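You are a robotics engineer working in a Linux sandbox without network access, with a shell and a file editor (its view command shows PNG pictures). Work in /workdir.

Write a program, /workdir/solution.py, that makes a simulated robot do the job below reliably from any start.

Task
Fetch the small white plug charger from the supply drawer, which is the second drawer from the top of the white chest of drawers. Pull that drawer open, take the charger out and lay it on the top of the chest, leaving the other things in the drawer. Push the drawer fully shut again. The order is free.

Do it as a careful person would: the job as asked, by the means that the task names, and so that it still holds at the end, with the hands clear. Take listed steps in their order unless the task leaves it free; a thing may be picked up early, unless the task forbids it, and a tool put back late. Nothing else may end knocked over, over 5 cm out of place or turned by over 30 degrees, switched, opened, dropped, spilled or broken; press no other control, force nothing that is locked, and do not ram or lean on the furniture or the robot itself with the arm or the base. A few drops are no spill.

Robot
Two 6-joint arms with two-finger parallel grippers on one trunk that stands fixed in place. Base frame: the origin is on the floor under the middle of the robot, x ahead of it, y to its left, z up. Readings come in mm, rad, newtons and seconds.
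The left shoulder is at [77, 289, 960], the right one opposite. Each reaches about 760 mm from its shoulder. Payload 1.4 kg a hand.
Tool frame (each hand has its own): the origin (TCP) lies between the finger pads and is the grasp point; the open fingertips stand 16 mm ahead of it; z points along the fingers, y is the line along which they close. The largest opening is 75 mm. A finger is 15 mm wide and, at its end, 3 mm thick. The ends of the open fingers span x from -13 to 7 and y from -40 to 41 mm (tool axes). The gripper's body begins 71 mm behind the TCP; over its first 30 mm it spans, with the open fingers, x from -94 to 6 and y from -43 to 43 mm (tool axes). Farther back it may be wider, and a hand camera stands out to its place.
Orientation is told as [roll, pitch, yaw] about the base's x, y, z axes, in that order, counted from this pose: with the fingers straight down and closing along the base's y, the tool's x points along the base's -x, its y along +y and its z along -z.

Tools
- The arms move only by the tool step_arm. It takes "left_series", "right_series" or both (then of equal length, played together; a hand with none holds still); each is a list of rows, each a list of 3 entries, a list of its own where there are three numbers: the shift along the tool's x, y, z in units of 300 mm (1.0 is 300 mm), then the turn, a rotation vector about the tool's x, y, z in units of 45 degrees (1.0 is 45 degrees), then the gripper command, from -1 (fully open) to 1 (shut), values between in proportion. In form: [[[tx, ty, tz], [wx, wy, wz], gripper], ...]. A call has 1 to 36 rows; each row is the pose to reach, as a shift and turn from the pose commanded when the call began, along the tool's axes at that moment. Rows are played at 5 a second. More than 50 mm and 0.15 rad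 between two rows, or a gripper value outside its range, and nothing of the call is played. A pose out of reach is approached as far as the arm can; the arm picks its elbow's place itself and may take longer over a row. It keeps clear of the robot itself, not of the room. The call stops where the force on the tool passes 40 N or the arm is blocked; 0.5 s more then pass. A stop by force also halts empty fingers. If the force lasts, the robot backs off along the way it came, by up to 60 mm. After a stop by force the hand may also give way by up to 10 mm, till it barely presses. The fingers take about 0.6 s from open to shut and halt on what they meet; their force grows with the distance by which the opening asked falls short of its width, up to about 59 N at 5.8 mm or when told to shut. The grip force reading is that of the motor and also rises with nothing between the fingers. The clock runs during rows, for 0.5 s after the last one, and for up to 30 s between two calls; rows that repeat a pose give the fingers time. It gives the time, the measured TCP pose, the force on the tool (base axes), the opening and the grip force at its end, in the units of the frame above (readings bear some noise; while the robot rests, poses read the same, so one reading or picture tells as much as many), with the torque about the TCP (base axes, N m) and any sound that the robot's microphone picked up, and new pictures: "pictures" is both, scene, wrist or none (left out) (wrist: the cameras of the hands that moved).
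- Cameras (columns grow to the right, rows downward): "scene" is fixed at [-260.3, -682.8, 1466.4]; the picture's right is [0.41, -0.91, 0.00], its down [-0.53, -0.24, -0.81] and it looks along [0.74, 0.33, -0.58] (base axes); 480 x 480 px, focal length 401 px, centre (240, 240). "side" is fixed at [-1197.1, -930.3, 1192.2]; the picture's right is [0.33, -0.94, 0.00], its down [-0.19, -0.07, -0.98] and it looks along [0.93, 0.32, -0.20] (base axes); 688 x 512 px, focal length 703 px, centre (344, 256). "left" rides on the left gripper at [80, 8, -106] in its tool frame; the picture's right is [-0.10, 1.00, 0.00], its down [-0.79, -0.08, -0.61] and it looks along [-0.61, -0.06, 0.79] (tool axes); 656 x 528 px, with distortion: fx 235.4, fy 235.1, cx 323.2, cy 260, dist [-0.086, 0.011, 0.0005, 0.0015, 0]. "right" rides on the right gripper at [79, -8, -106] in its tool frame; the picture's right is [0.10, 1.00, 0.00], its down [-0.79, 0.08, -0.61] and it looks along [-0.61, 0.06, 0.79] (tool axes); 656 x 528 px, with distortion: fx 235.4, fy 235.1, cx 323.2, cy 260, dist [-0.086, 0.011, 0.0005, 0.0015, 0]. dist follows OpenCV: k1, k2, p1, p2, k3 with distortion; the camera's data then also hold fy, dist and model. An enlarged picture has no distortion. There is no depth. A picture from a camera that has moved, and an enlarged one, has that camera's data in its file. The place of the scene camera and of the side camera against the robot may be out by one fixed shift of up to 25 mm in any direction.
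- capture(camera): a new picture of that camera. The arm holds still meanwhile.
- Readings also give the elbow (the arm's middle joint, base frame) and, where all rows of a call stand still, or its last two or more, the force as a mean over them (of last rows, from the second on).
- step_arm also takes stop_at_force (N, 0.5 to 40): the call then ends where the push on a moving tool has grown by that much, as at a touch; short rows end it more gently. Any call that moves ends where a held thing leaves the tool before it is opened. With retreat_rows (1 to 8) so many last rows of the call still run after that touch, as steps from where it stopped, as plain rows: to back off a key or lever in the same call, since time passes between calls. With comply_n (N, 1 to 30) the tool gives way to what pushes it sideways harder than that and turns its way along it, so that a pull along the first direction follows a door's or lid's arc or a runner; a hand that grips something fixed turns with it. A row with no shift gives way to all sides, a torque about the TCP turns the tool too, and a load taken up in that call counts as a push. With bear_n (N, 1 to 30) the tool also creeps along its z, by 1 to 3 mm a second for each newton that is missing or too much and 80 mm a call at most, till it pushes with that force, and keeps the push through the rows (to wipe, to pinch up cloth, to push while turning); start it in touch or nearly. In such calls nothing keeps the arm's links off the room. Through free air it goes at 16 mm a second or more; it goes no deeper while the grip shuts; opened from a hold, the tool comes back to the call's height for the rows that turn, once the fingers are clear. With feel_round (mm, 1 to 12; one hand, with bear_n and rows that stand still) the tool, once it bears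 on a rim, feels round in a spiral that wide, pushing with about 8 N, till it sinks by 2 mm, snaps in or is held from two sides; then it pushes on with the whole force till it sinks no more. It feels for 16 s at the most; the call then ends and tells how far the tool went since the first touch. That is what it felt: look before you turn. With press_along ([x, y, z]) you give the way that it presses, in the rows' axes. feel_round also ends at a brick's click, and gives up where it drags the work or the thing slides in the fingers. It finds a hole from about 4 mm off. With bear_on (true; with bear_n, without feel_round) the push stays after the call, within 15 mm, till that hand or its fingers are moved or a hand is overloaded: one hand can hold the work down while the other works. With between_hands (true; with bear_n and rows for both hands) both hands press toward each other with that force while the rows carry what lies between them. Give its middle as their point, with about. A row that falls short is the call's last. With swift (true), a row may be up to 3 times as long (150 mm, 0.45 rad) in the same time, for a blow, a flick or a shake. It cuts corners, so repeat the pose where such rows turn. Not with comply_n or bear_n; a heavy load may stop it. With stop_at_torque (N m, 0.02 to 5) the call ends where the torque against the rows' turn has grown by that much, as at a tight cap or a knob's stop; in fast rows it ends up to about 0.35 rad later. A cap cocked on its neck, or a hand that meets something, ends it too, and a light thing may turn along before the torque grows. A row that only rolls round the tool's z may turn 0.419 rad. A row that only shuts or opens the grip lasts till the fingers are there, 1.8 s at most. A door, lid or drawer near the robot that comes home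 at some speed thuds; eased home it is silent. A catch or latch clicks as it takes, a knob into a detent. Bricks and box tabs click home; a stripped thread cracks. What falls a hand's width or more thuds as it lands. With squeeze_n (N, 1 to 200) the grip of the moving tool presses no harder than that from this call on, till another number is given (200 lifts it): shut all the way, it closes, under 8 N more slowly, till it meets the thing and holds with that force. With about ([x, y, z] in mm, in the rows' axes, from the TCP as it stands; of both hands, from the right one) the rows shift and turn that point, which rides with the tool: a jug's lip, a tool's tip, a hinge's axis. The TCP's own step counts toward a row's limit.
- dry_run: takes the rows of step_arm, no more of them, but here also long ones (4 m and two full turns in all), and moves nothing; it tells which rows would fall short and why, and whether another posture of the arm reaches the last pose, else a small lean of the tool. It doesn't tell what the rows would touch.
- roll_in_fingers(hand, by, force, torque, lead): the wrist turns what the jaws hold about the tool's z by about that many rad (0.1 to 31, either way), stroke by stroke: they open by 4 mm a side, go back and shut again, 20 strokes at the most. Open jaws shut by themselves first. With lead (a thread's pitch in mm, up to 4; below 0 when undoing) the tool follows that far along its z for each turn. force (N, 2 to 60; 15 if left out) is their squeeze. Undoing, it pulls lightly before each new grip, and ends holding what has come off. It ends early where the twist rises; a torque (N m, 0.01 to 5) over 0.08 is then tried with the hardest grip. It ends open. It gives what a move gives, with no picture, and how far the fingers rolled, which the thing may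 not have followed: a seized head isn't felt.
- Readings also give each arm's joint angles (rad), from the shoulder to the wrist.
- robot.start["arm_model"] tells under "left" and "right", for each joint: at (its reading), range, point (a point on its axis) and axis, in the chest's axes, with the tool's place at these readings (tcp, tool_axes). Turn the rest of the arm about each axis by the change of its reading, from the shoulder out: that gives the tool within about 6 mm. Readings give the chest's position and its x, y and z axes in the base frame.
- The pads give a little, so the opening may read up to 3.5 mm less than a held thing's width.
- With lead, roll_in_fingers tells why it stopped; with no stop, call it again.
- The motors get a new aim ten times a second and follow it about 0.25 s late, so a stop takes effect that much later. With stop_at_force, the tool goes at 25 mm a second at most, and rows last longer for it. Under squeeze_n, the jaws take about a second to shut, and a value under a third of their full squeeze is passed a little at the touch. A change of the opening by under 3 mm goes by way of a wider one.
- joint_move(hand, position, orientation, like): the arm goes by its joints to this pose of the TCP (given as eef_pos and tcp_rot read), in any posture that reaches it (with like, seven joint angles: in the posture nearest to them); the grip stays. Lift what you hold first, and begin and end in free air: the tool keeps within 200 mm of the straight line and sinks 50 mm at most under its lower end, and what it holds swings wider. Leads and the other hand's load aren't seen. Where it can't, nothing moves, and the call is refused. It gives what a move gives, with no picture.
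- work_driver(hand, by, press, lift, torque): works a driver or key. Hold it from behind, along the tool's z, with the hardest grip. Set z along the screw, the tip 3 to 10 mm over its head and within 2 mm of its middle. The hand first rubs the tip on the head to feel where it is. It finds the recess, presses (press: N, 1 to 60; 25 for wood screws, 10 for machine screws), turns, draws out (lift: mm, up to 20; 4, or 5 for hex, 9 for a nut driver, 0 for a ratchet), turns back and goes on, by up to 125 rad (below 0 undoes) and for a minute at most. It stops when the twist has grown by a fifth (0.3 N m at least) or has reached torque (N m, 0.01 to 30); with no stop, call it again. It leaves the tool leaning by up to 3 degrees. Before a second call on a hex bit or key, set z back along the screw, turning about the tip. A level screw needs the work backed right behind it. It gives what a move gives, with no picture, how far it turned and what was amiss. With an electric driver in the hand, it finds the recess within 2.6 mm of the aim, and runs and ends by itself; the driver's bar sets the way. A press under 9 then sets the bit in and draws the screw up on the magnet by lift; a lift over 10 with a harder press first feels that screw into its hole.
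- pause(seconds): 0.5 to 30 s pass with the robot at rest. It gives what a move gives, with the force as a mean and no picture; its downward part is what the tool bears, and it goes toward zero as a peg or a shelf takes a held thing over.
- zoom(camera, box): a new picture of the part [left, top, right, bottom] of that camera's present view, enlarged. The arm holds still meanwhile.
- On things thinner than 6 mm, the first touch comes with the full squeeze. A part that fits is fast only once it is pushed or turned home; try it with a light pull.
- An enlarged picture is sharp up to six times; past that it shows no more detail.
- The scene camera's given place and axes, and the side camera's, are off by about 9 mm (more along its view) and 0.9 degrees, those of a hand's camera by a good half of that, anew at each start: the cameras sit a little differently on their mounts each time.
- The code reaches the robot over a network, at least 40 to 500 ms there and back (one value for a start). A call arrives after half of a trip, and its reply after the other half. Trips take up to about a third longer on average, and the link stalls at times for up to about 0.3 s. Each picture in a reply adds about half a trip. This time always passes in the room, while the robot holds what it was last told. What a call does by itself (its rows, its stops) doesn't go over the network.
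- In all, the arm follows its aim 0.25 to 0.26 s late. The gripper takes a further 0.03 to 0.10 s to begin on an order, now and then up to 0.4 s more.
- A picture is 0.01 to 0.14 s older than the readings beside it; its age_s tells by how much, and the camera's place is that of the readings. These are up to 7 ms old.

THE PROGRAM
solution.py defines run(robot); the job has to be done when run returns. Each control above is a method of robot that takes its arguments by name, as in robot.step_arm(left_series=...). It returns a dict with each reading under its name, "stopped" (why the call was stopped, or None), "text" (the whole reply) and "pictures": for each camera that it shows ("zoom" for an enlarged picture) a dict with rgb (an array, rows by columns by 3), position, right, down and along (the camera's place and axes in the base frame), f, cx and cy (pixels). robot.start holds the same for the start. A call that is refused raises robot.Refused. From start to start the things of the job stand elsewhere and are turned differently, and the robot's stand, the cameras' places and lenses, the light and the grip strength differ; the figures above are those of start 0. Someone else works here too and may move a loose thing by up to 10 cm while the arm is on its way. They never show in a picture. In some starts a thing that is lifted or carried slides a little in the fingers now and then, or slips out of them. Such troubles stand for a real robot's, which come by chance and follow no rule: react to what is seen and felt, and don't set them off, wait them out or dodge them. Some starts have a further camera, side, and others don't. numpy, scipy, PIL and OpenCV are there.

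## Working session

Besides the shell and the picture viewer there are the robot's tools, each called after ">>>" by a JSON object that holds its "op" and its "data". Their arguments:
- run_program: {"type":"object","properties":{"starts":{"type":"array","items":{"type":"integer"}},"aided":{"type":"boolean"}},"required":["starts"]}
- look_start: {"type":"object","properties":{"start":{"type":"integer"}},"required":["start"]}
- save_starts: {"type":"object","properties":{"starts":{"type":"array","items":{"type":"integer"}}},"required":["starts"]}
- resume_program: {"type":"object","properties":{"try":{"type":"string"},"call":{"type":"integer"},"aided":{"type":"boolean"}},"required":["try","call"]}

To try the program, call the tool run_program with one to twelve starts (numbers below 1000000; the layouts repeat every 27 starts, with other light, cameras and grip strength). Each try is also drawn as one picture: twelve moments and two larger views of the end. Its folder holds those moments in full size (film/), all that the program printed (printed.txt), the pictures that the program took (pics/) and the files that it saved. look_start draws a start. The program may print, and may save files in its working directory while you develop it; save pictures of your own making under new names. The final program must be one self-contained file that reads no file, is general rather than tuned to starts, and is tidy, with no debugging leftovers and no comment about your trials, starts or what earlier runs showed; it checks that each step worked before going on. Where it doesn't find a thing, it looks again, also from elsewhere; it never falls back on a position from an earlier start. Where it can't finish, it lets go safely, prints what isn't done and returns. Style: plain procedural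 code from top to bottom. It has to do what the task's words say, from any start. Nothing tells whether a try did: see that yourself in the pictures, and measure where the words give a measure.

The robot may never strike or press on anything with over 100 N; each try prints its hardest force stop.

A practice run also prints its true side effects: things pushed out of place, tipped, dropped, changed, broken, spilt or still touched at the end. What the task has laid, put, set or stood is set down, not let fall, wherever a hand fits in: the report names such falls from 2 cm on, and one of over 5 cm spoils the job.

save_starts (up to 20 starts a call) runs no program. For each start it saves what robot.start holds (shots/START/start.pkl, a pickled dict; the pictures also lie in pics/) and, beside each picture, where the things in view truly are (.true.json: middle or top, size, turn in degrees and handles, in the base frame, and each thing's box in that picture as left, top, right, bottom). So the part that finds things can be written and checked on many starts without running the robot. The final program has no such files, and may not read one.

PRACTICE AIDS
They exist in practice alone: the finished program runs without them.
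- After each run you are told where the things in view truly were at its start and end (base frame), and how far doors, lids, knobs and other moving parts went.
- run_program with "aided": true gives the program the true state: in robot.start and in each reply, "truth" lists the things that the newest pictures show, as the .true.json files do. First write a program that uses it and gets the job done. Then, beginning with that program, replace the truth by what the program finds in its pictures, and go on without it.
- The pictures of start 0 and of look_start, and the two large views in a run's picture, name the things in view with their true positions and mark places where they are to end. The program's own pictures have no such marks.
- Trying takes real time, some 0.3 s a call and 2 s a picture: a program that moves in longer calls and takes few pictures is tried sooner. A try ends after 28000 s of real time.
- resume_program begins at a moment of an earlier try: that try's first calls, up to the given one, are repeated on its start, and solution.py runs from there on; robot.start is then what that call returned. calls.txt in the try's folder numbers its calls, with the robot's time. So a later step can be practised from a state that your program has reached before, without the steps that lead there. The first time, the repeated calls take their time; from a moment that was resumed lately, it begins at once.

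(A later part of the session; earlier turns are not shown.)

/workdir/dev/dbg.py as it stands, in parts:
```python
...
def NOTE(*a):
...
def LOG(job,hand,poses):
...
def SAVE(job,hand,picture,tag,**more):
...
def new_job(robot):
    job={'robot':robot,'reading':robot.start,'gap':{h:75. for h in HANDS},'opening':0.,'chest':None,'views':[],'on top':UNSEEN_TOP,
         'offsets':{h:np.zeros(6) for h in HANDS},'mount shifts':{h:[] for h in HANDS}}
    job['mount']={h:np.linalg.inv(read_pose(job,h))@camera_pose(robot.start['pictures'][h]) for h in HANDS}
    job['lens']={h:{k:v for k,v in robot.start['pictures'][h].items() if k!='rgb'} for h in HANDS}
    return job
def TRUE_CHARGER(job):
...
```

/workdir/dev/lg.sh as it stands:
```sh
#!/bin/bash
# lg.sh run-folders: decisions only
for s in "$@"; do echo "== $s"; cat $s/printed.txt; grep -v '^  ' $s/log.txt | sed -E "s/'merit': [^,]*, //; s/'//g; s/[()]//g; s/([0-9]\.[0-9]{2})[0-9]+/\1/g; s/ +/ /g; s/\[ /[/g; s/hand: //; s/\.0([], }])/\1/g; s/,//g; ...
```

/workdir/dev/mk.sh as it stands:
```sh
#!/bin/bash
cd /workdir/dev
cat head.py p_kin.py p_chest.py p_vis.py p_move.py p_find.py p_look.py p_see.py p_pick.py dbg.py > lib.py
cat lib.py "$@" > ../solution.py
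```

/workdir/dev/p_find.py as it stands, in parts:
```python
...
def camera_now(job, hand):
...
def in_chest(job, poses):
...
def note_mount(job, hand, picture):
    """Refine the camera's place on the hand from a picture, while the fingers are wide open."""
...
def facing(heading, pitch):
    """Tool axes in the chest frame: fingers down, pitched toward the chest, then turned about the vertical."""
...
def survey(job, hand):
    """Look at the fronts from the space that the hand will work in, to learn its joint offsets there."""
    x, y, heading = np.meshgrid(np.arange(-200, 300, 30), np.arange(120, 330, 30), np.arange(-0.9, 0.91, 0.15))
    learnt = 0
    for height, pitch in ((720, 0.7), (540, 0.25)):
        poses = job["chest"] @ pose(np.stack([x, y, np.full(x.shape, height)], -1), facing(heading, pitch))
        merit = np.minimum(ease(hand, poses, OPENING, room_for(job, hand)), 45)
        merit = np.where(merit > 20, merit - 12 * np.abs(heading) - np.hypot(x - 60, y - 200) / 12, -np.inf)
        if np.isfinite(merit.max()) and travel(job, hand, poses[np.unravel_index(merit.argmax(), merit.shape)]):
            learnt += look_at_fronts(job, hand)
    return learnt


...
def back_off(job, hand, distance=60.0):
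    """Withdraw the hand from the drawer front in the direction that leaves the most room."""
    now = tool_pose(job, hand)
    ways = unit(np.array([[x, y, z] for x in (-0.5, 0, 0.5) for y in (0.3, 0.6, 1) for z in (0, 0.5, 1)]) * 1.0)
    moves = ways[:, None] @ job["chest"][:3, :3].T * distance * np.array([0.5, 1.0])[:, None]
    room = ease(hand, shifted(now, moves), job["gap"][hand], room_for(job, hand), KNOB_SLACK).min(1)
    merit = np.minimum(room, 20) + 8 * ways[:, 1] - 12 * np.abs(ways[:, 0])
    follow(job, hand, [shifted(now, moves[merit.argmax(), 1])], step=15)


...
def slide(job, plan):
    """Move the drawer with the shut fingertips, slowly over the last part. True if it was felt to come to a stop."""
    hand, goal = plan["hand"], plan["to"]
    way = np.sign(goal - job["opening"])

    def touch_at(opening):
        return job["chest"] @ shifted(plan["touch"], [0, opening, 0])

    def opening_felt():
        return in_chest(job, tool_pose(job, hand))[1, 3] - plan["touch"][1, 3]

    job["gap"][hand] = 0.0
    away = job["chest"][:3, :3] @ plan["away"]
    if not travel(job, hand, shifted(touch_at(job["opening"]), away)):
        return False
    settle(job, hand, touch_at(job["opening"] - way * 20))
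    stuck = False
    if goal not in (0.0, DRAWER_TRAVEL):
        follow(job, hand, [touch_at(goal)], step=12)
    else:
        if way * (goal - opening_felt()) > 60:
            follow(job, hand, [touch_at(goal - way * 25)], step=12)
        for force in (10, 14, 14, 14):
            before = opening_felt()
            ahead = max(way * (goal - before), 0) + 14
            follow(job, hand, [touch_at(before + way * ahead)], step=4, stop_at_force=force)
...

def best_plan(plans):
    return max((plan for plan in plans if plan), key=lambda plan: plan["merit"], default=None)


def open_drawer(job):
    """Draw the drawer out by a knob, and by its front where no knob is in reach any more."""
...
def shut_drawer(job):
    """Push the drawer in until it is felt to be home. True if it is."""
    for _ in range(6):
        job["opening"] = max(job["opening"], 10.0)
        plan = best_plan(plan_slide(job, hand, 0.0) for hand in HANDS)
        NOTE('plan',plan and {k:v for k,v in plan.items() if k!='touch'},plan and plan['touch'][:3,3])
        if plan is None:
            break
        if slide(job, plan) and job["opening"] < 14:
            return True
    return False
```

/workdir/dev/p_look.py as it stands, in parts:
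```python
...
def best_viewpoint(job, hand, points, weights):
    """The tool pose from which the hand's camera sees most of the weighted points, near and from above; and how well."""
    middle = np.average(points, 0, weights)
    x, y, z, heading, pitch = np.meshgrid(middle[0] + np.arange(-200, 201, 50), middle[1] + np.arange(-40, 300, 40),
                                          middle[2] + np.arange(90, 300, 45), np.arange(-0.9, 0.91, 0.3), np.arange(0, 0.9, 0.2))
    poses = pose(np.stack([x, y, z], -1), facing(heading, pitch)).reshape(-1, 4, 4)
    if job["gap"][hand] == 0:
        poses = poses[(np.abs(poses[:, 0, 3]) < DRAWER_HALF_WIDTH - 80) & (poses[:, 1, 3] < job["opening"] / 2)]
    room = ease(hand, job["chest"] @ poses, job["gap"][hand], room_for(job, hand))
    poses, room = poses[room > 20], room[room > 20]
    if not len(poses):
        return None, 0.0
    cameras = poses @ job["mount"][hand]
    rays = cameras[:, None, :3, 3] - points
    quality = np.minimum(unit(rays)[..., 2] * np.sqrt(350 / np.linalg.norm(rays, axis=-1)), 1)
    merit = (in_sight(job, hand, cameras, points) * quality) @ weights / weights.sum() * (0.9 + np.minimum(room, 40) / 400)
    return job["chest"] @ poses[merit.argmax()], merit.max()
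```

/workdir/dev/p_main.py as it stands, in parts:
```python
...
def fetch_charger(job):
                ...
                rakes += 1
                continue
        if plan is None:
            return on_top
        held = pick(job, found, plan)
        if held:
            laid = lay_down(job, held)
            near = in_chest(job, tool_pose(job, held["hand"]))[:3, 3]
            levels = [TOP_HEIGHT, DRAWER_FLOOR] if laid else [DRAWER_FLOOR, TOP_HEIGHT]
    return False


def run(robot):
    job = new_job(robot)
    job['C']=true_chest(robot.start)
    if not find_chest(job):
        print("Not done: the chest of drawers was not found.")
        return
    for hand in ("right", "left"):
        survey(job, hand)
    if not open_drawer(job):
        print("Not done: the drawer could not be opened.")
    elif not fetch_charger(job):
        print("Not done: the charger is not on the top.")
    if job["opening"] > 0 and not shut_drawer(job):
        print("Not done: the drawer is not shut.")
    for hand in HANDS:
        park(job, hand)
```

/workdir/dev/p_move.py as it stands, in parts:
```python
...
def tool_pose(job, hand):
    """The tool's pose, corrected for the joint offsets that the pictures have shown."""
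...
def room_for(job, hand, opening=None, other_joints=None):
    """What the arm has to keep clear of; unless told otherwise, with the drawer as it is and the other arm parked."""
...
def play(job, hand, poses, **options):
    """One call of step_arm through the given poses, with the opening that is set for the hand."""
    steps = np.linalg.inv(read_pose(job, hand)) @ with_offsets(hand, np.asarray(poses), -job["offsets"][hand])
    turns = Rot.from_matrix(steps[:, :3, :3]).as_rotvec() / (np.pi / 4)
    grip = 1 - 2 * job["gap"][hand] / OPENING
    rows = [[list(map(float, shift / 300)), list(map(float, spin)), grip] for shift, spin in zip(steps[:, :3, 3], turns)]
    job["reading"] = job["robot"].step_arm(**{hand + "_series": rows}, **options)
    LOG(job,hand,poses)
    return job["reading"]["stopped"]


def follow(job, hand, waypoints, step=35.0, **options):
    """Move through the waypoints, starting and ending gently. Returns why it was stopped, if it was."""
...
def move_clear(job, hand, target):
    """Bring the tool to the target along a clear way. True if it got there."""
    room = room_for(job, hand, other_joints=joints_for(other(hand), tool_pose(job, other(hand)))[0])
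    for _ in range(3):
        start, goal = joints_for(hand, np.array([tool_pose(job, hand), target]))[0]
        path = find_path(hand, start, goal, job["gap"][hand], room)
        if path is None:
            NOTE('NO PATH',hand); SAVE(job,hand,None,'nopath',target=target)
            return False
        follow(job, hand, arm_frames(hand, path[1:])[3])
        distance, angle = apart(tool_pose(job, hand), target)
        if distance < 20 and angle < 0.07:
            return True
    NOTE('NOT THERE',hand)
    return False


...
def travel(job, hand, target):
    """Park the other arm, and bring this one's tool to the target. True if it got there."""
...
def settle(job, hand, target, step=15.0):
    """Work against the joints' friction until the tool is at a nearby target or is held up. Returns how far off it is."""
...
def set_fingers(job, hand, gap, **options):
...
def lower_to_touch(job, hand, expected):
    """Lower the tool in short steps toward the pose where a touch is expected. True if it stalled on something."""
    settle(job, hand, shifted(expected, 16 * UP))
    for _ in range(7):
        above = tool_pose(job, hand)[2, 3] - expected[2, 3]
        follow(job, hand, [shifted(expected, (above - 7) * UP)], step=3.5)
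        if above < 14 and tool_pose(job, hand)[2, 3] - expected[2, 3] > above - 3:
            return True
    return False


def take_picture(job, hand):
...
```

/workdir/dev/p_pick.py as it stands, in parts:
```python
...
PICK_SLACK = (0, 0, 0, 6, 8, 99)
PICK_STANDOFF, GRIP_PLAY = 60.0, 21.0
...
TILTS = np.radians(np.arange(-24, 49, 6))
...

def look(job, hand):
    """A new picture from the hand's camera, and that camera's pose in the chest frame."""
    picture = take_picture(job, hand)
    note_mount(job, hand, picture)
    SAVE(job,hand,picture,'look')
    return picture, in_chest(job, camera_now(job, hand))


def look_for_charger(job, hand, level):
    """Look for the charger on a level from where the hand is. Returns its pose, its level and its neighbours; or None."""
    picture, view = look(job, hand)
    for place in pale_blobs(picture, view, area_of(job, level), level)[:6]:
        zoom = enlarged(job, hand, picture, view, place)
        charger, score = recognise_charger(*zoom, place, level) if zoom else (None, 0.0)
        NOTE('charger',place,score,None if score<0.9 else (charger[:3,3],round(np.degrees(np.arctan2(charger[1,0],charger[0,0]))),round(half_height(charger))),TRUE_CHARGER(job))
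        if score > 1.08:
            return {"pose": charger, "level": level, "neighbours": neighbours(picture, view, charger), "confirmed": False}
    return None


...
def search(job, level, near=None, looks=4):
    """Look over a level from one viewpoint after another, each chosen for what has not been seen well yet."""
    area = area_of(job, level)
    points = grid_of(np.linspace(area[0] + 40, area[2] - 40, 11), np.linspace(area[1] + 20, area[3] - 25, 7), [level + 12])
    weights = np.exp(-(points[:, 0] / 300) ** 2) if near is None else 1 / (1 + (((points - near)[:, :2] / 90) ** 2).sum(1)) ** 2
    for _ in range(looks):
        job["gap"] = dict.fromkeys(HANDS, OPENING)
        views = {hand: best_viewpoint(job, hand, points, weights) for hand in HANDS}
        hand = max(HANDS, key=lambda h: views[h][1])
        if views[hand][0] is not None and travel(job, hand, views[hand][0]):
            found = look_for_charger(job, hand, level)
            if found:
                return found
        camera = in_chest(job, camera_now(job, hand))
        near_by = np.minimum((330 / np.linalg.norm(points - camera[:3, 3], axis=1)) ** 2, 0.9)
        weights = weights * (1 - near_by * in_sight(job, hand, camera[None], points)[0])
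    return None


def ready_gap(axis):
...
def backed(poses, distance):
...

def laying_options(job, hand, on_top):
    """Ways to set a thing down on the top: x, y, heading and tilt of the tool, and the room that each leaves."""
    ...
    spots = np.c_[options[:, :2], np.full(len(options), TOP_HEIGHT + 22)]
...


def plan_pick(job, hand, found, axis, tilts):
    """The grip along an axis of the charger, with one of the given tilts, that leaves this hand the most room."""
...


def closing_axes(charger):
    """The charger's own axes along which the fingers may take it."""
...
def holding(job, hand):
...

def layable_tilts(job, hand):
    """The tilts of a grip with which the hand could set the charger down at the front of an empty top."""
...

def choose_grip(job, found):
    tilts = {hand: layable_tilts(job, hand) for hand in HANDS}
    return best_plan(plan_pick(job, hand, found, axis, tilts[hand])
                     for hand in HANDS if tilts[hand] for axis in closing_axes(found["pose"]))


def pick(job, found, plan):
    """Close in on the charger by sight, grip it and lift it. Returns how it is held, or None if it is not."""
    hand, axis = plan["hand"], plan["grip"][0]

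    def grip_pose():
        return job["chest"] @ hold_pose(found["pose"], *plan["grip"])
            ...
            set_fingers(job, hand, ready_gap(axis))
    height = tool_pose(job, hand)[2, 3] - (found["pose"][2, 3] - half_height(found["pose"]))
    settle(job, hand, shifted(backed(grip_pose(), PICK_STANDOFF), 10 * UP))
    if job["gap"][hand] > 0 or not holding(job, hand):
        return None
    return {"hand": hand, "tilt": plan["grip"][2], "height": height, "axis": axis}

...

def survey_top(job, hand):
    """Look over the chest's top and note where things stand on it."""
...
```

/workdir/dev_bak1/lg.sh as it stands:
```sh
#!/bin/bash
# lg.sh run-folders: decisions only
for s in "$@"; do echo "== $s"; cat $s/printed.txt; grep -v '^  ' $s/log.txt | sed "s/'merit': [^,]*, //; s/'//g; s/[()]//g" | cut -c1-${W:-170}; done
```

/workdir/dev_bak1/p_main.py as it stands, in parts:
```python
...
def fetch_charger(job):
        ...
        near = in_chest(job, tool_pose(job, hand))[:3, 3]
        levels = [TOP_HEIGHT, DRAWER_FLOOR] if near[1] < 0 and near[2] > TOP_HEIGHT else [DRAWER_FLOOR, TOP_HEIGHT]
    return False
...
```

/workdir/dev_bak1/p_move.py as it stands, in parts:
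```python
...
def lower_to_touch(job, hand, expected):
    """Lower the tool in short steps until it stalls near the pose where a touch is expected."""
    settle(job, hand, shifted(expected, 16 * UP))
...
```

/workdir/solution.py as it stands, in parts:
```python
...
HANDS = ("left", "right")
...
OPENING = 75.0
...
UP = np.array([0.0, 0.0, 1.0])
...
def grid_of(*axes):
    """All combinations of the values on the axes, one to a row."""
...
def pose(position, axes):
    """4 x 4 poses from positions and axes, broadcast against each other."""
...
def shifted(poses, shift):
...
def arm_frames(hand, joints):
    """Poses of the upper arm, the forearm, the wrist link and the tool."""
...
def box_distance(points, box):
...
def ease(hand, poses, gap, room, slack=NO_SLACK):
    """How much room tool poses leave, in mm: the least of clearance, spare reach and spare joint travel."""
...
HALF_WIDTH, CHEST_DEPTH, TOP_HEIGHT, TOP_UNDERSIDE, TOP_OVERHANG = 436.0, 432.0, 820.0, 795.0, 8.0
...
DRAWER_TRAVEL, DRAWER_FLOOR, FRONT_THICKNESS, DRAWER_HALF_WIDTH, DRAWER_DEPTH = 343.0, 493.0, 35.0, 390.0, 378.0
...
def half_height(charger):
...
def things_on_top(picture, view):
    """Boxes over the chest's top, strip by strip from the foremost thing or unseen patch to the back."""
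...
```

```bash
cd /workdir/dev; awk '/^plan.*to.: .?0.0/{c=1} c' ../runs/015_start6/log.txt | cut -c1-170| sed "s/[()']//g"; grep -h heard ../runs/01[45]_start*/log.txt | cut -c1-170
```

```text
plan {merit: 24.7042036732051, hand: left, away: [ 0, 35,  0], to: 0.0, room: 31.765371804359518} [345.   17.9 600. ]
  r t214.7 n15 [-120.   146.5 1025. ] err [ 8.5  2.2 -0.4] 1.9 F [2.2, 0.3, 1.3] gap 75.3  
  l t221.0 n21 [348.1 397.4 600. ] err [1.  3.3 0. ] 1.0 F [0.2, 2.0, 4.2] gap 0.0  
  l t222.4 n4 [345.3 381.9 600.7] err [-0.5  1.   0.7] 1.0 F [0.4, 0.5, 2.0] gap 0.0  
  l t226.2 n16 [344.6 216.2 593.6] err [-7.4  6.4 -6.8] 2.2 F [-6.7, 3.8, 7.0] gap 0.0  
  l t229.7 n15 [343.9  51.6 592.5] err [-7.   5.3 -7.5] 2.4 F [-7.7, 5.2, 4.6] gap 0.0  
  l t231.9 n15 [343.6  40.  586.1] err [-26.9  24.2 -13.9] 3.6 F [5.4, -0.9, -4.5] gap 0.0 row 8 left hand: force 
  l t233.6 n12 [344.8  34.8 590.8] err [-22.4  21.3  -9.2] 3.4 F [2.8, -1.0, -2.1] gap 0.0 row 6 left hand: force 
  l t235.0 n11 [345.5  34.  591.2] err [-21.3  21.3  -8.8] 3.2 F [4.0, -1.0, -1.7] gap 0.0 row 4 left hand: force 
slide felt 16.14 True
  l t236.5 n5 [340.   72.9 581.4] err [-6.6 -1.2 -9.8] 0.5 F [7.3, -2.4, -8.7] gap 0.0  
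plan {merit: 26.877802448803404, hand: left, away: [ 0, 35,  0], to: 0.0, room: 38.626329943811015} [ 15.   17.8 600. ]
  l t245.1 n13 [ 16.2  67.8 607.3] err [1.6 0.1 7.3] 1.5 F [-1.2, 1.5, 3.6] gap 0.0  
  l t246.5 n4 [ 14.1  51.4 603.9] err [ 1.1 -2.4  3.9] 0.9 F [-1.8, 3.1, 6.1] gap 0.0  
  l t247.3 n1 [ 14.   52.7 601.9] err [ 0.2 -1.6  1.9] 0.5 F [-0.4, 2.1, 3.2] gap 0.0  
  l t249.2 n15 [ 14.9  39.2 599.3] err [-25.6  24.6  -0.7] 0.3 F [1.7, -2.8, -3.8] gap 0.0 row 7 left hand: force 
  l t250.6 n11 [ 15.5  37.1 598.5] err [-23.6  23.5  -1.5] 0.5 F [0.8, -3.5, -1.0] gap 0.0 row 4 left hand: force 
slide felt 19.3 True
  l t252.2 n5 [ 18.   79.2 588.4] err [ -3.4   6.8 -10.1] 1.0 F [2.6, -2.7, -6.4] gap 0.0  
plan {merit: 26.877802448803404, hand: left, away: [ 0, 35,  0], to: 0.0, room: 37.104524687542465} [ 15.   17.8 600. ]
  l t257.4 n1 [ 15.1  70.9 602. ] err [ 0.9 -0.8  2. ] 0.3 F [2.1, -2.9, -7.1] gap 0.0  
  l t258.2 n1 [ 11.6  53.1 610.1] err [ 0.5 -5.2 10.1] 1.5 F [-0.7, 2.7, 2.3] gap 0.0  
  l t260.2 n15 [ 11.   33.3 611.9] err [-24.   17.7  11.9] 1.7 F [0.5, -1.7, -2.1] gap 0.0 row 8 left hand: force [heard: click]
  l t262.0 n11 [ 10.1  22.9 614.1] err [-17.2   9.7  14.1] 1.5 F [1.5, -2.2, -2.1] gap 0.0 row 6 left hand: force 
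  l t263.4 n9 [ 10.   22.1 613.7] err [-16.6   9.2  13.7] 1.4 F [-0.8, -0.4, -1.5] gap 0.0 row 4 left hand: force 
slide felt 4.3 True
  l t264.9 n5 [ 13.4  61.  605.3] err [-0.5  5.2 -8.4] 1.4 F [2.5, -2.0, -3.1] gap 0.0  
  l t268.9 n14 [263.7 325.7 780.2] err [-4.5 -3.8 -0.9] 1.3 F [-1.6, -0.6, -0.7] gap 0.0  
  l t272.1 n13 [ 306.   568.  1027.8] err [2.1 1.4 2.4] 0.9 F [0.8, -0.7, -2.8] gap 0.0  
  r t283.9 n14 [162.8  22.  504.8] err [-14.7  11.2  -0.2] 0.4 F [-0.6, 0.2, 0.4] gap 0.0 row 10 (right hand): force ['heard: click']
  r t277.6 n13 [-17.5  20.6 555.4] err [-14.   10.1   0.4] 1.7 F [-0.6, 1.1, 0.3] gap 0.0 row 10 (right hand): force ['heard: click']
  r t250.8 n14 [-13.3  20.6 559.2] err [-10.9  13.8   4.2] 0.7 F [-0.7, 0.4, 1.3] gap 0.2 row 11 (right hand): force ['heard: click']
  l t283.6 n12 [ 12.3  21.4 602.4] err [-14.6  10.3   2.4] 0.3 F [-0.3, -0.9, -0.1] gap 0.0 row 8 (left hand): force ['heard: click']
  r t197.6 n13 [162.8  22.1 505.1] err [-14.7  11.3   0.1] 0.6 F [-0.4, 0.7, 1.4] gap 0.0 row 9 (right hand): force ['heard: click']
  r t204.2 n14 [-17.2  20.5 554.4] err [-13.8  10.2  -0.6] 0.6 F [0.3, -0.1, 0.6] gap 0.0 row 11 (right hand): force ['heard: click']
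  r t138.4 n16 [-126.2  151.  1029.8] err [0.9 0.8 4.3] 1.2 F [0.5, 2.6, 1.6] gap 75.3  ['heard: thud']
  l t260.2 n15 [ 11.   33.3 611.9] err [-24.   17.7  11.9] 1.7 F [0.5, -1.7, -2.1] gap 0.0 row 8 (left hand): force ['heard: click']
  l t151.8 n14 [344.5  20.  598.3] err [-11.8  11.   -1.7] 1.3 F [2.7, -0.1, -1.5] gap 0.0 row 10 (left hand): force ['heard: click']
```

```bash
cd /workdir/dev; python - <<'E'
s=open('p_move.py').read()
s=s.replace('''    LOG(job,hand,poses)
''','''    job["clicks"] += "click" in job["reading"]["text"]
    LOG(job,hand,poses)
''')
s=s.replace('''        follow(job, hand, arm_frames(hand, path[1:])[3])
        distance''','''        if "held thing" in (follow(job, hand, arm_frames(hand, path[1:])[3]) or ""):
            return False
        distance''')
s=s.replace('''"""Lower the tool in short steps toward the pose where a touch is expected. True if it stalled on something."""''','''"""Lower the tool in short steps until it stalls near the pose where a touch is expected."""''')
s=s.replace('''above - 3:
            return True
    return False''','''above - 3:
            break''')
open('p_move.py','w').write(s)

s=open('dbg.py').read().replace("'views':[],","'views':[],'clicks':0,"); open('dbg.py','w').write(s)

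s=open('p_look.py').read()
a=s.index('    if job["gap"][hand] == 0:'); b=s.index('    room = ease(')
s=(s[:a]+s[b:]).replace('poses, job["gap"][hand], room_for','poses, OPENING, room_for')
s+='''

def go_and_look(job, points, weights):
    """Open both hands and bring the one that sees the weighted points best to its viewpoint. Returns that hand, or None."""
    job["gap"] = dict.fromkeys(HANDS, OPENING)
    views = {hand: best_viewpoint(job, hand, points, weights) for hand in HANDS}
    for hand in sorted(HANDS, key=lambda hand: -views[hand][1]):
        if views[hand][1] > 0 and travel(job, hand, views[hand][0]):
            return hand
    return None


def look(job, hand):
    """A new picture from the hand's camera, and that camera's pose in the chest frame."""
    picture = take_picture(job, hand)
    note_mount(job, hand, picture)
    SAVE(job,hand,picture,'look')
    return picture, in_chest(job, camera_now(job, hand))


def survey_top(job):
    """Look over the chest's top and note where things stand on it."""
    points = grid_of(np.linspace(-150, 300, 7), np.linspace(-170, 0, 4), [TOP_HEIGHT + 5])
    hand = go_and_look(job, points, np.ones(len(points)))
    if hand:
        job["on top"] = things_on_top(*look(job, hand))
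    NOTE('top',hand,[int(b[1][1]) for b in job['on top']])
    return hand is not None
'''
open('p_look.py','w').write(s)

s=open('p_find.py').read()
a=s.index('    stuck = False\n'); b=s.index('def best_plan')
s=s[:a]+'''    outward, clicks, stalls = job["chest"][:3, 1], job["clicks"], 0
    to_the_end = goal in (0.0, DRAWER_TRAVEL)
    if way * (goal - opening_felt()) > 45 or not to_the_end:
        follow(job, hand, [touch_at(goal - way * 20 * to_the_end)], step=12)
    for _ in range(14 if to_the_end else 0):
        before = opening_felt()
        follow(job, hand, [shifted(tool_pose(job, hand), way * 9 * outward)], step=3)
        stalls = stalls + 1 if way * (opening_felt() - before) < 3 else 0
        if stalls >= (1 if job["clicks"] > clicks else 3):
            break
    job["opening"] = float(np.clip(opening_felt(), 0, DRAWER_TRAVEL))
    NOTE('slide felt',opening_felt(),stalls,job['clicks']-clicks)
    now = tool_pose(job, hand)
    follow(job, hand, [shifted(now, -way * (8 + 9 * stalls) * outward)], step=12)
    settle(job, hand, shifted(now, away))
    return stalls > 0 and job["opening"] < (20 if job["clicks"] > clicks else 8)


'''+s[b:]
s=s.replace('"""Move the drawer with the shut fingertips, slowly over the last part. True if it was felt to come to a stop."""','"""Move the drawer with the shut fingertips, step by step over the last part. True if it is then felt to be home."""')
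s=s.replace('if slide(job, plan) and job["opening"] < 14:','if slide(job, plan):')
open('p_find.py','w').write(s)

s=open('p_pick.py').read()
a=s.index('def look(job'); b=s.index('def look_for_charger')
s=s[:a]+s[b:]
a=s.index('        job["gap"] = dict.fromkeys(HANDS, OPENING)\n        views'); b=s.index('        camera = in_chest(job, camera_now(job, hand))\n        near_by')
s=s[:a]+'''        hand = go_and_look(job, points, weights)
        found = look_for_charger(job, hand, level) if hand else None
        if found or hand is None:
            return found
'''+s[b:]
a=s.index('def laying_options'); b=s.index('def plan_pick')
s=s[:a]+'''def laying_options(job, hand):
    """Ways to set a thing down on a free part of the top: x, y, heading and tilt of the tool, and the room each leaves."""
    options = grid_of(np.arange(-360, 361, 30), [-55, -70, -85], np.arange(-1.8, 1.81, 0.3), np.radians(np.arange(-24, 61, 6)))
    spots = np.c_[options[:, :2], np.full(len(options), TOP_HEIGHT + 22)]
    free = np.min([box_distance(spots, np.array(box)) for box in job["on top"]], 0)
    options, spots, free = options[free > 30], spots[free > 30], free[free > 30]
    poses, room = pose(spots, facing(options[:, 2], options[:, 3])), room_for(job, hand)
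    spare = [ease(hand, job["chest"] @ p, ready_gap(1), room, PICK_SLACK) for p in (poses, backed(poses, PICK_STANDOFF))]
    options = np.c_[options, np.minimum(np.min(spare, 0), free - 20)]
    return options[options[:, 4] > 13]


'''+s[b:]
a=s.index('def layable_tilts'); b=s.index('def pick(')
s=s[:a]+'''def choose_grip(job, found):
    """The best grip of those with which the hand could also set the charger down about level."""
    plans = []
    for hand in HANDS:
        laying_tilts = laying_options(job, hand)[:, 3]
        tilts = [tilt for tilt in TILTS if (np.abs(laying_tilts - tilt) < 0.33).any()]
        plans += [plan_pick(job, hand, found, axis, tilts) for axis in closing_axes(found["pose"]) if tilts]
    return best_plan(plans)


'''+s[b:]
s=s.replace('''    height = tool_pose(job, hand)[2, 3] - (found["pose"][2, 3] - half_height(found["pose"]))
''','''    taken_at = tool_pose(job, hand)
''')
s=s.replace('''    return {"hand": hand, "tilt": plan["grip"][2], "height": height, "axis": axis}''','''    height = taken_at[2, 3] - found["pose"][2, 3] + half_height(found["pose"])
    return {"hand": hand, "tilt": plan["grip"][2], "height": height, "axis": axis, "taken at": taken_at}''')
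a=s.index('def survey_top')
s=s[:a]+'''def set_down(job, held, down):
    """Lower the held charger until it rests, with the tool about at the given pose; let go and withdraw."""
    hand = held["hand"]
    lower_to_touch(job, hand, down)
    NOTE('down at',tool_pose(job, hand)[2, 3] - down[2, 3],holding(job,hand)); SAVE(job,hand,take_picture(job,hand),'down'); NOTE(TRUE_CHARGER(job))
    still_held = holding(job, hand)
    set_fingers(job, hand, ready_gap(held["axis"]))
    settle(job, hand, shifted(backed(tool_pose(job, hand), PICK_STANDOFF), 10 * UP))
    return still_held


def lay_down(job, held):
    """Carry the charger to a free spot on the top and set it down; where that fails, put it back. True if it was laid."""
    hand, options = held["hand"], laying_options(job, held["hand"])
    x, y, heading, tilt, room = options.T
    off_level = np.abs(tilt - held["tilt"])
    merit = np.minimum(room, 35) - 70 * off_level - 4 * np.abs(heading) - np.abs(x) / 60 - np.abs(y + 70) / 5
    for k in np.argsort(-merit)[:40:8]:
        NOTE('lay',options[k]*[1,1,57.3,57.3,1],held['tilt']*57.3,held['height'])
        down = job["chest"] @ pose([x[k], y[k], TOP_HEIGHT + held["height"] + 14 * off_level[k]], facing(heading[k], tilt[k]))
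        there = travel(job, hand, shifted(down, 36 * UP))
        if not holding(job, hand):
            NOTE('LOST',in_chest(job,tool_pose(job,hand))[:3,3])
            return False
        if there:
            return set_down(job, held, down)
    if travel(job, hand, shifted(held["taken at"], 36 * UP)):
        set_down(job, held, held["taken at"])
    return False
'''
open('p_pick.py','w').write(s)

s=open('p_main.py').read()
s=s.replace('''    if not open_drawer(job):''','''    if not survey_top(job):
        print("Not done: the chest's top could not be looked over, so the charger was not fetched.")
    elif not open_drawer(job):''')
s=s.replace('''            levels = [TOP_HEIGHT, DRAWER_FLOOR] if laid else [DRAWER_FLOOR, TOP_HEIGHT]''','''            levels = [TOP_HEIGHT, DRAWER_FLOOR] if near[1] < 0 and near[2] > TOP_HEIGHT else [DRAWER_FLOOR, TOP_HEIGHT]''')
open('p_main.py','w').write(s)
E
./mk.sh p_main.py; python -c "import ast;ast.parse(open('/workdir/solution.py').read())"; grep -n "search\b" -A16 p_pick.py | sed -n 1,22p
```

```text
53:def search(job, level, near=None, looks=4):
54-    """Look over a level from one viewpoint after another, each chosen for what has not been seen well yet."""
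55-    area = area_of(job, level)
56-    points = grid_of(np.linspace(area[0] + 40, area[2] - 40, 11), np.linspace(area[1] + 20, area[3] - 25, 7), [level + 12])
57-    weights = np.exp(-(points[:, 0] / 300) ** 2) if near is None else 1 / (1 + (((points - near)[:, :2] / 90) ** 2).sum(1)) ** 2
58-    for _ in range(looks):
59-        hand = go_and_look(job, points, weights)
60-        found = look_for_charger(job, hand, level) if hand else None
61-        if found or hand is None:
62-            return found
63-        camera = in_chest(job, camera_now(job, hand))
64-        near_by = np.minimum((330 / np.linalg.norm(points - camera[:3, 3], axis=1)) ** 2, 0.9)
65-        weights = weights * (1 - near_by * in_sight(job, hand, camera[None], points)[0])
66-    return None
67-
68-
69-def ready_gap(axis):
```

>>> {"op": "run_program", "data": {"starts": [6,11,12,14,15,16], "aided": true}}

```text
start 6: the program ran to its end; ended at 200 s after 87 calls; force stops 0; side effects: none; picture: runs/016_start6/film.png
truly, at the start (base frame, mm): second white chest drawer middle [526.0, -314.0, 527.0], slid to 0.0 (shut 0.0, open 343.0); white chest top top [573.0, -361.0, 820.0], turned -135.0 degrees; measuring jug middle [551.0, -325.0, 892.0], turned -115.0 degrees; tea towel middle [327.0, -467.0, 823.0], its own corners [[465.0, -437.0, 821.0], [461.0, -431.0, 823.0], [456.0, -438.0, 824.0], [457.0, -442.0, 825.0]], 27% lying open; top white chest drawer middle [527.0, -315.0, 696.0], slid to 0.0 (shut 0.0, open 343.0)
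truly, at the end (base frame, mm): second white chest drawer middle [526.0, -314.0, 527.0], slid to -0.0 (shut 0.0, open 343.0); plug charger middle [593.0, -121.0, 832.0], turned 169.0 degrees; white chest top top [573.0, -361.0, 820.0], turned -135.0 degrees; tea towel middle [327.0, -467.0, 823.0], its own corners [[465.0, -437.0, 821.0], [461.0, -431.0, 823.0], [456.0, -438.0, 824.0], [457.0, -442.0, 825.0]], 27% lying open; measuring jug middle [551.0, -325.0, 892.0], turned -115.0 degrees
truly, parts that move: second white chest drawer slides from 0 (shut) to 343 (open) mm: 0 at the start, 0 to 343 on the way, -0 at the end; top white chest drawer slides from 0 (shut) to 343 (open) mm: 0 at the start, 0 to 0 on the way, 0 at the end; third white chest drawer slides from 0 (shut) to 343 (open) mm: 0 at the start, 0 to 0 on the way, 0 at the end; bottom white chest drawer slides from 0 (shut) to 343 (open) mm: 0 at the start, 0 to 0 on the way, 0 at the end

start 11: the program ran to its end; ended at 222 s after 87 calls; force stops 0; side effects: none; picture: runs/016_start11/film.png
truly, at the start (base frame, mm): second white chest drawer middle [526.0, -314.0, 527.0], slid to 0.0 (shut 0.0, open 343.0); white chest top top [573.0, -361.0, 820.0], turned -135.0 degrees; measuring jug middle [551.0, -325.0, 892.0], turned -115.0 degrees; tea towel middle [327.0, -467.0, 823.0], its own corners [[465.0, -437.0, 821.0], [461.0, -431.0, 823.0], [456.0, -438.0, 824.0], [457.0, -442.0, 825.0]], 27% lying open; top white chest drawer middle [527.0, -315.0, 696.0], slid to 0.0 (shut 0.0, open 343.0)
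truly, at the end (base frame, mm): second white chest drawer middle [526.0, -314.0, 527.0], slid to -0.0 (shut 0.0, open 343.0); plug charger middle [584.0, -144.0, 832.0], turned -13.0 degrees; white chest top top [573.0, -361.0, 820.0], turned -135.0 degrees; tea towel middle [327.0, -467.0, 823.0], its own corners [[465.0, -437.0, 821.0], [461.0, -431.0, 823.0], [456.0, -438.0, 824.0], [457.0, -442.0, 825.0]], 27% lying open; measuring jug middle [551.0, -325.0, 892.0], turned -115.0 degrees; mug middle [410.0, -665.0, 867.0], turned 175.0 degrees; top white chest drawer middle [527.0, -315.0, 696.0], slid to -0.0 (shut 0.0, open 343.0)
truly, parts that move: second white chest drawer slides from 0 (shut) to 343 (open) mm: 0 at the start, 0 to 343 on the way, -0 at the end; top white chest drawer slides from 0 (shut) to 343 (open) mm: 0 at the start, 0 to 0 on the way, -0 at the end; third white chest drawer slides from 0 (shut) to 343 (open) mm: 0 at the start, 0 to 0 on the way, 0 at the end; bottom white chest drawer slides from 0 (shut) to 343 (open) mm: 0 at the start, 0 to 0 on the way, 0 at the end

start 12: the program ran to its end; ended at 174 s after 67 calls; force stops 0; side effects: none; picture: runs/016_start12/film.png
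truly, at the start (base frame, mm): second white chest drawer middle [526.0, -314.0, 527.0], slid to 0.0 (shut 0.0, open 343.0); white chest top top [573.0, -361.0, 820.0], turned -135.0 degrees; measuring jug middle [551.0, -325.0, 892.0], turned -115.0 degrees; tea towel middle [327.0, -467.0, 823.0], its own corners [[465.0, -437.0, 821.0], [461.0, -431.0, 823.0], [456.0, -438.0, 824.0], [457.0, -442.0, 825.0]], 27% lying open; top white chest drawer middle [527.0, -315.0, 696.0], slid to 0.0 (shut 0.0, open 343.0)
truly, at the end (base frame, mm): second white chest drawer middle [526.0, -314.0, 527.0], slid to -0.0 (shut 0.0, open 343.0); plug charger middle [559.0, -160.0, 832.0], turned 6.0 degrees; white chest top top [573.0, -361.0, 820.0], turned -135.0 degrees; tea towel middle [327.0, -467.0, 823.0], its own corners [[465.0, -437.0, 821.0], [461.0, -431.0, 823.0], [456.0, -438.0, 824.0], [457.0, -442.0, 825.0]], 27% lying open; measuring jug middle [551.0, -325.0, 892.0], turned -115.0 degrees; mug middle [410.0, -665.0, 867.0], turned 175.0 degrees; top white chest drawer middle [527.0, -315.0, 696.0], slid to 0.0 (shut 0.0, open 343.0)
truly, parts that move: second white chest drawer slides from 0 (shut) to 343 (open) mm: 0 at the start, 0 to 343 on the way, -0 at the end; top white chest drawer slides from 0 (shut) to 343 (open) mm: 0 at the start, 0 to 0 on the way, 0 at the end; third white chest drawer slides from 0 (shut) to 343 (open) mm: 0 at the start, 0 to 0 on the way, 0 at the end

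start 14: the program ran to its end; ended at 204 s after 86 calls; force stops 1, the hardest at 43 N; side effects: none; picture: runs/016_start14/film.png
truly, at the start (base frame, mm): second white chest drawer middle [491.0, -349.0, 527.0], slid to 0.0 (shut 0.0, open 343.0); white chest top top [538.0, -397.0, 820.0], turned -135.0 degrees; measuring jug middle [516.0, -361.0, 892.0], turned -115.0 degrees; tea towel middle [291.0, -503.0, 823.0], its own corners [[430.0, -472.0, 821.0], [426.0, -467.0, 823.0], [420.0, -474.0, 824.0], [421.0, -477.0, 825.0]], 27% lying open; top white chest drawer middle [491.0, -350.0, 696.0], slid to 0.0 (shut 0.0, open 343.0)
truly, at the end (base frame, mm): second white chest drawer middle [491.0, -349.0, 527.0], slid to -0.0 (shut 0.0, open 343.0); plug charger middle [537.0, -165.0, 832.0], turned 41.0 degrees; white chest top top [538.0, -397.0, 820.0], turned -135.0 degrees; tea towel middle [291.0, -503.0, 823.0], its own corners [[430.0, -472.0, 821.0], [426.0, -467.0, 823.0], [420.0, -474.0, 824.0], [421.0, -477.0, 825.0]], 27% lying open; measuring jug middle [516.0, -361.0, 892.0], turned -115.0 degrees; top white chest drawer middle [491.0, -350.0, 696.0], slid to -0.0 (shut 0.0, open 343.0); mug middle [375.0, -700.0, 867.0], turned 175.0 degrees
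truly, parts that move: second white chest drawer slides from 0 (shut) to 343 (open) mm: 0 at the start, 0 to 343 on the way, -0 at the end; top white chest drawer slides from 0 (shut) to 343 (open) mm: 0 at the start, 0 to 0 on the way, -0 at the end; third white chest drawer slides from 0 (shut) to 343 (open) mm: 0 at the start, 0 to 0 on the way, 0 at the end; bottom white chest drawer slides from 0 (shut) to 343 (open) mm: 0 at the start, 0 to 0 on the way, 0 at the end

start 15: the program ran to its end; ended at 264 s after 96 calls; force stops 0; side effects: none; picture: runs/016_start15/film.png
truly, at the start (base frame, mm): second white chest drawer middle [526.0, -385.0, 527.0], slid to 0.0 (shut 0.0, open 343.0); white chest top top [573.0, -432.0, 820.0], turned -135.0 degrees; measuring jug middle [551.0, -396.0, 892.0], turned -115.0 degrees; tea towel middle [327.0, -538.0, 823.0], its own corners [[465.0, -508.0, 821.0], [461.0, -502.0, 823.0], [456.0, -509.0, 824.0], [457.0, -513.0, 825.0]], 27% lying open; top white chest drawer middle [527.0, -385.0, 696.0], slid to 0.0 (shut 0.0, open 343.0)
truly, at the end (base frame, mm): second white chest drawer middle [526.0, -385.0, 527.0], slid to -0.0 (shut 0.0, open 343.0); plug charger middle [578.0, -200.0, 832.0], turned -155.0 degrees; white chest top top [573.0, -432.0, 820.0], turned -135.0 degrees; tea towel middle [327.0, -538.0, 823.0], its own corners [[465.0, -508.0, 821.0], [461.0, -502.0, 823.0], [456.0, -509.0, 824.0], [457.0, -513.0, 825.0]], 27% lying open; measuring jug middle [551.0, -396.0, 892.0], turned -115.0 degrees; mug middle [410.0, -735.0, 867.0], turned 175.0 degrees
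truly, parts that move: second white chest drawer slides from 0 (shut) to 343 (open) mm: 0 at the start, 0 to 343 on the way, -0 at the end; top white chest drawer slides from 0 (shut) to 343 (open) mm: 0 at the start, 0 to 0 on the way, 0 at the end; third white chest drawer slides from 0 (shut) to 343 (open) mm: 0 at the start, 0 to 0 on the way, 0 at the end; bottom white chest drawer slides from 0 (shut) to 343 (open) mm: 0 at the start, 0 to 0 on the way, 0 at the end

start 16: the program ran to its end; ended at 239 s after 111 calls; force stops 1, the hardest at 40 N; side effects: none; picture: runs/016_start16/film.png
truly, at the start (base frame, mm): second white chest drawer middle [561.0, -349.0, 527.0], slid to 0.0 (shut 0.0, open 343.0); white chest top top [609.0, -397.0, 820.0], turned -135.0 degrees; tea towel middle [362.0, -503.0, 823.0], its own corners [[501.0, -472.0, 821.0], [497.0, -467.0, 823.0], [491.0, -474.0, 824.0], [492.0, -477.0, 825.0]], 27% lying open; measuring jug middle [587.0, -361.0, 892.0], turned -115.0 degrees; top white chest drawer middle [562.0, -350.0, 696.0], slid to 0.0 (shut 0.0, open 343.0); mug middle [445.0, -700.0, 867.0], turned 175.0 degrees
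truly, at the end (base frame, mm): second white chest drawer middle [561.0, -349.0, 527.0], slid to -0.0 (shut 0.0, open 343.0); plug charger middle [601.0, -179.0, 832.0], turned 169.0 degrees; white chest top top [609.0, -397.0, 820.0], turned -135.0 degrees; tea towel middle [362.0, -503.0, 823.0], its own corners [[501.0, -472.0, 821.0], [497.0, -467.0, 823.0], [491.0, -474.0, 824.0], [492.0, -477.0, 825.0]], 27% lying open; measuring jug middle [587.0, -361.0, 892.0], turned -115.0 degrees; mug middle [445.0, -700.0, 867.0], turned 175.0 degrees
truly, parts that move: second white chest drawer slides from 0 (shut) to 343 (open) mm: 0 at the start, 0 to 343 on the way, -0 at the end; top white chest drawer slides from 0 (shut) to 343 (open) mm: 0 at the start, 0 to 0 on the way, 0 at the end; third white chest drawer slides from 0 (shut) to 343 (open) mm: 0 at the start, 0 to 0 on the way, 0 at the end; bottom white chest drawer slides from 0 (shut) to 343 (open) mm: 0 at the start, 0 to 0 on the way, 0 at the end
```

```bash
cd /workdir/dev; X='^knob\|^opening\|None None$\|[0-9] None \[' ./lg.sh ../runs/016_start{6,11,12,14,15,16}
```

```text
== ../runs/016_start6
top right [-25 -25 -25 -25 -25 -25 -25 -25 -25 -150 -150 -109 -101 -105 -137 -150 -150 -150 -150 -150 -133 -129 -25 -25]
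plan {left side: 1 around: 0.34 leans: 0.59 0.64 to: 343 room: 26.95}
charger [18. 2.5 508. ] 1.3 [19.8 4.2 508.4] 65 12 [20.  3.4 505. ] 65 0
pick plan None False
rake {right move: [16.56 61.82 0] room: 34.96 o: [0 0.9 -1.5]}
again 1 [17.1 6.3 506.7] 65 [20.  3.4 505. ] 65 0
touch 1.82 [20.  3.4 505. ] 65 0
raked [37.1 61.3 505. ] 66 0
charger [28.5 61. 508. ] 1.3 [28.7 60.4 505.4] 66 12 [30.8 62.  505. ] 66 0
pick plan {right grip: [1 3.32 0.52 0 4 5] easy: 1 room: 26.4 beside: 4.83} False
again 0.97 [31.7 67.5 505.9] 66 [30.8 62.  505. ] 66 0
again 0.93 [30.8 66.7 505.7] 66 [30.8 62.  505. ] 66 0
gripped 35.3 [33.6 60.1 505. ] 75 0
lay [180. -55. 34.4 30. 34.7] 30 23.68
down at 0.68 True
[189.9 -64.5 832. ] 124 2
charger [194. -76.5 835. ] 1.25 [190.9 -71.2 835.1] 124 12 [189.2 -65.2 832. ] 124 0
plan {left to: 0 room: 31.76} [345. 17.9 600. ]
slide felt -3.55 1 1
== ../runs/016_start11
top right [-25 -25 -25 -25 -25 -25 -25 -25 -25 -150 -150 -105 -97 -105 -149 -150 -150 -150 -150 -150 -125 -121 -25 -25]
plan {left side: 1 around: 0 leans: 0.59 0.75 to: 343 room: 21.85}
charger [154.5 4. 508. ] 1.3 [152.6 6.4 504.7] 1 12 [156.  3.3 505. ] 1 0
pick plan None False
rake {right move: [-72.75 42 0] room: 25.27 o: [0.6 0.75 -1.2]}
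again 0.95 [157.3 7.4 506.1] -1 [156.  3.3 505. ] 1 0
touch 2.87 [156.  3.3 505. ] 1 0
raked [86.  35.3 505. ] 0 0
charger [79.5 35.5 508. ] 1.25 [80.5 37.4 504.5] -2 12 [79.6 37.6 505. ] -1 0
pick plan {right grip: [1 0 0.21 -0.21 4 0] easy: 1 room: 20.48 beside: 54.48} False
again 1 [79.3 39.5 504.7] -2 [79.6 37.6 505. ] -1 0
again 1 [81.1 43.  505.4] -2 [79.6 37.6 505. ] -1 0
gripped 35.9 [79.6 37.6 505. ] -1 0
lay [150. -55. 34.4 30. 34.7] 12 27.89
down at 0.34 True
[155.8 -60.8 843. ] -55 22
charger [153.5 -64.5 835. ] 1.19 [153.2 -64.2 828.7] -58 12 [156.2 -59.2 832. ] -58 0
plan {left to: 0 room: 28.76} [315. 17.9 600. ]
slide felt -1.87 1 1
== ../runs/016_start12
top right [-25 -25 -25 -25 -25 -25 -25 -25 -25 -150 -150 -109 -101 -105 -141 -150 -150 -150 -150 -150 -133 -125 -133 -25]
plan {left side: 1 around: 0.34 leans: 0.54 0.59 to: 343 room: 22.29}
charger [42. 119.5 508. ] 1.23 [40.6 120.  504. ] -19 12 [46.2 119.7 505. ] -19 0
pick plan {right grip: [1 0 0.21 0 4 0] easy: 1 room: 58.25 beside: 34.27} False
again 1 [41.6 122.4 506.4] -20 [46.2 119.7 505. ] -19 0
again 0.97 [41.9 122.8 505.6] -19 [46.2 119.7 505. ] -19 0
gripped 35.1 [46.9 120.4 505. ] -19 0
lay [120. -55. 51.6 12. 16.3] 12 21.41
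down at -0.01 True
[125.6 -55.6 832. ] -39 0
charger [122. -61.5 835. ] 1.3 [120.2 -58.2 834.2] -39 12 [124.8 -54.9 832. ] -39 0
plan {left to: 0 room: 31.76} [315. 17.9 600. ]
slide felt -0.43 1 1
== ../runs/016_start14
top right [-25 -25 -25 -25 -25 -25 -25 -25 -25 -150 -145 -109 -105 -109 -150 -150 -150 -150 -150 -150 -129 -129 -25 -25]
plan {left side: 1 around: 0.52 leans: 0.59 0.69 to: 343 room: 21.38}
NO PATH left
charger [12. 43. 508.] 1.3 [13.  43.1 504.4] -76 12 [15.2 44.5 505. ] -75 0
pick plan {right grip: [1 0 0.73 0 4 5] easy: 0 room: 27.02 beside: 20.66} False
rake {right move: [-21.74 81.14 0] room: 30.13 o: [0.3 0.45 -1.5]}
NO PATH left
again 0.93 [13.8 42.5 507.4] -76 [15.2 44.5 505. ] -75 0
touch 8.79 [15.2 44.5 505. ] -75 0
raked [-3.7 113.1 505. ] -76 0
NO PATH left
charger [-9. 109. 508.] 1.27 [-7.4 109.4 502.2] -78 12 [-4.8 113.2 505. ] -78 0
pick plan {right grip: [1 0 0.21 -0.1 4 0] easy: 1 room: 41.94 beside: 3.97} False
NO PATH left
again 1 [-6.5 113.8 507. ] -78 [-4.8 113.2 505. ] -78 0
again 1 [-6.6 114.2 506.9] -77 [-4.8 113.2 505. ] -78 0
gripped 35.9 [-4.3 113.9 505. ] -77 0
lay [150. -55. 86. 12. 30.7] 12 22.36
NO PATH left
down at 1.45 True
[153.9 -47.5 835. ] -4 6
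NO PATH left
charger [150.5 -58.5 835. ] 1.23 [150.3 -57.8 830.8] -5 12 [153.9 -47.5 832. ] -4 0
plan {left to: 0 room: 24.36} [315. 17.7 600. ]
slide felt 4.62 1 1
== ../runs/016_start15
top right [-25 -25 -25 -25 -25 -25 -25 -25 -25 -150 -150 -105 -101 -101 -129 -150 -150 -150 -150 -150 -133 -125 -129 -25]
plan {right side: 1 around: -0.34 leans: 0.59 0.75 to: 257.25 room: 15.83}
plan {left side: 1 around: 0.87 leans: 0.59 0.64 to: 343 room: 24.39}
charger [81. 191.5 508. ] 1.3 [82.  191.6 500.6] -88 12 [79.6 189.1 505. ] -88 0
pick plan {right grip: [1 3.14 0.21 0 4 0] easy: 1 room: 39.59 beside: 31.05} False
again 1 [83.3 190.6 506.8] -89 [79.6 189.1 505. ] -88 0
again 1 [83.3 191.4 505.7] -88 [79.6 189.1 505. ] -88 0
gripped 35 [81.  189.1 505. ] -88 0
lay [180. -55. 68.8 24. 34.7] 12 21.34
down at 1.26 True
[180.  -56.5 834. ] 159 16
charger [182. -60. 835.] 1.27 [182.7 -59.4 832.1] 159 12 [176.5 -55.6 832. ] 160 0
plan {left to: 42.87 room: 28.37} [345. 17.7 600. ]
slide felt 54.81 0 0
plan {right to: 0 room: 32.76} [-15. 17.5 555. ]
slide felt -0.39 1 1
== ../runs/016_start16
top right [-25 -25 -25 -25 -25 -25 -25 -25 -25 -150 -150 -105 -101 -105 -149 -150 -150 -150 -150 -150 -129 -25 -25 -25]
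plan {right side: 1 around: -0.69 leans: 0.59 0.69 to: 214.37 room: 18.04}
plan {left side: 1 around: 0.34 leans: 0.59 0.59 to: 343 room: 30.58}
charger [-45. 71.5 508. ] 1.3 [-42.7 71.6 504.2] 88 12 [-41.5 70.4 505. ] 87 0
pick plan {right grip: [1 3.14 0.42 -0.1 4 5] easy: 1 room: 31.79 beside: 5.36} False
again 0.97 [-40.2 71.6 505.5] 87 [-41.5 70.4 505. ] 87 0
again 1 [-40.1 71.7 505.5] 87 [-41.5 70.4 505. ] 87 0
gripped 35.7 [-40.1 70.4 505. ] 87 0
lay [150. -55. 34.4 30. 34.7] 24 24.53
down at 1.68 True
[155.4 -63.7 834. ] 125 9
charger [-241. -69. 835.] 0.94 [-234.4 -63.2 855.9] -89 12 [153.8 -61.  832. ] 124 0
charger [-176.5 -69. 835. ] 0.92 [-165.2 -66.2 856.3] 2 12 [153.8 -61.  832. ] 124 0
charger [-209.5 -69. 835. ] 0.93 [-199.1 -70.3 852.4] -177 12 [153.8 -61.  832. ] 124 0
charger [-176.5 -100.5 835. ] 0.96 [-173.6 -104.8 847.2] -178 12 [153.8 -61.  832. ] 124 0
charger [-208. -102. 835.] 1.07 [-207.3 -108.  844.8] -1 12 [153.8 -61.  832. ] 124 0
charger [-173.5 -100.5 835. ] 1.06 [-172.  -105.2 846.1] 2 12 [153.8 -61.  832. ] 124 0
charger [-206.5 -100.5 835. ] 1.07 [-206.1 -108.6 843.6] 0 12 [153.8 -61.  832. ] 124 0
charger [-239.5 -69. 835. ] 0.94 [-215.9 -57.6 861.5] -89 12 [153.8 -61.  832. ] 124 0
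charger [-239.5 -102. 835. ] 0.97 [-234.8 -94.1 853.3] 90 12 [153.8 -61.  832. ] 124 0
charger [150.5 -66. 835. ] 1.25 [149.9 -66.3 830.8] 124 12 [153.8 -61.  832. ] 124 0
plan {left to: 42.87 room: 29.51} [285. 17.7 600. ]
slide felt 57.87 0 0
plan {right to: 0 room: 34.63} [-15. 17.5 555. ]
slide felt -0.05 1 1
```

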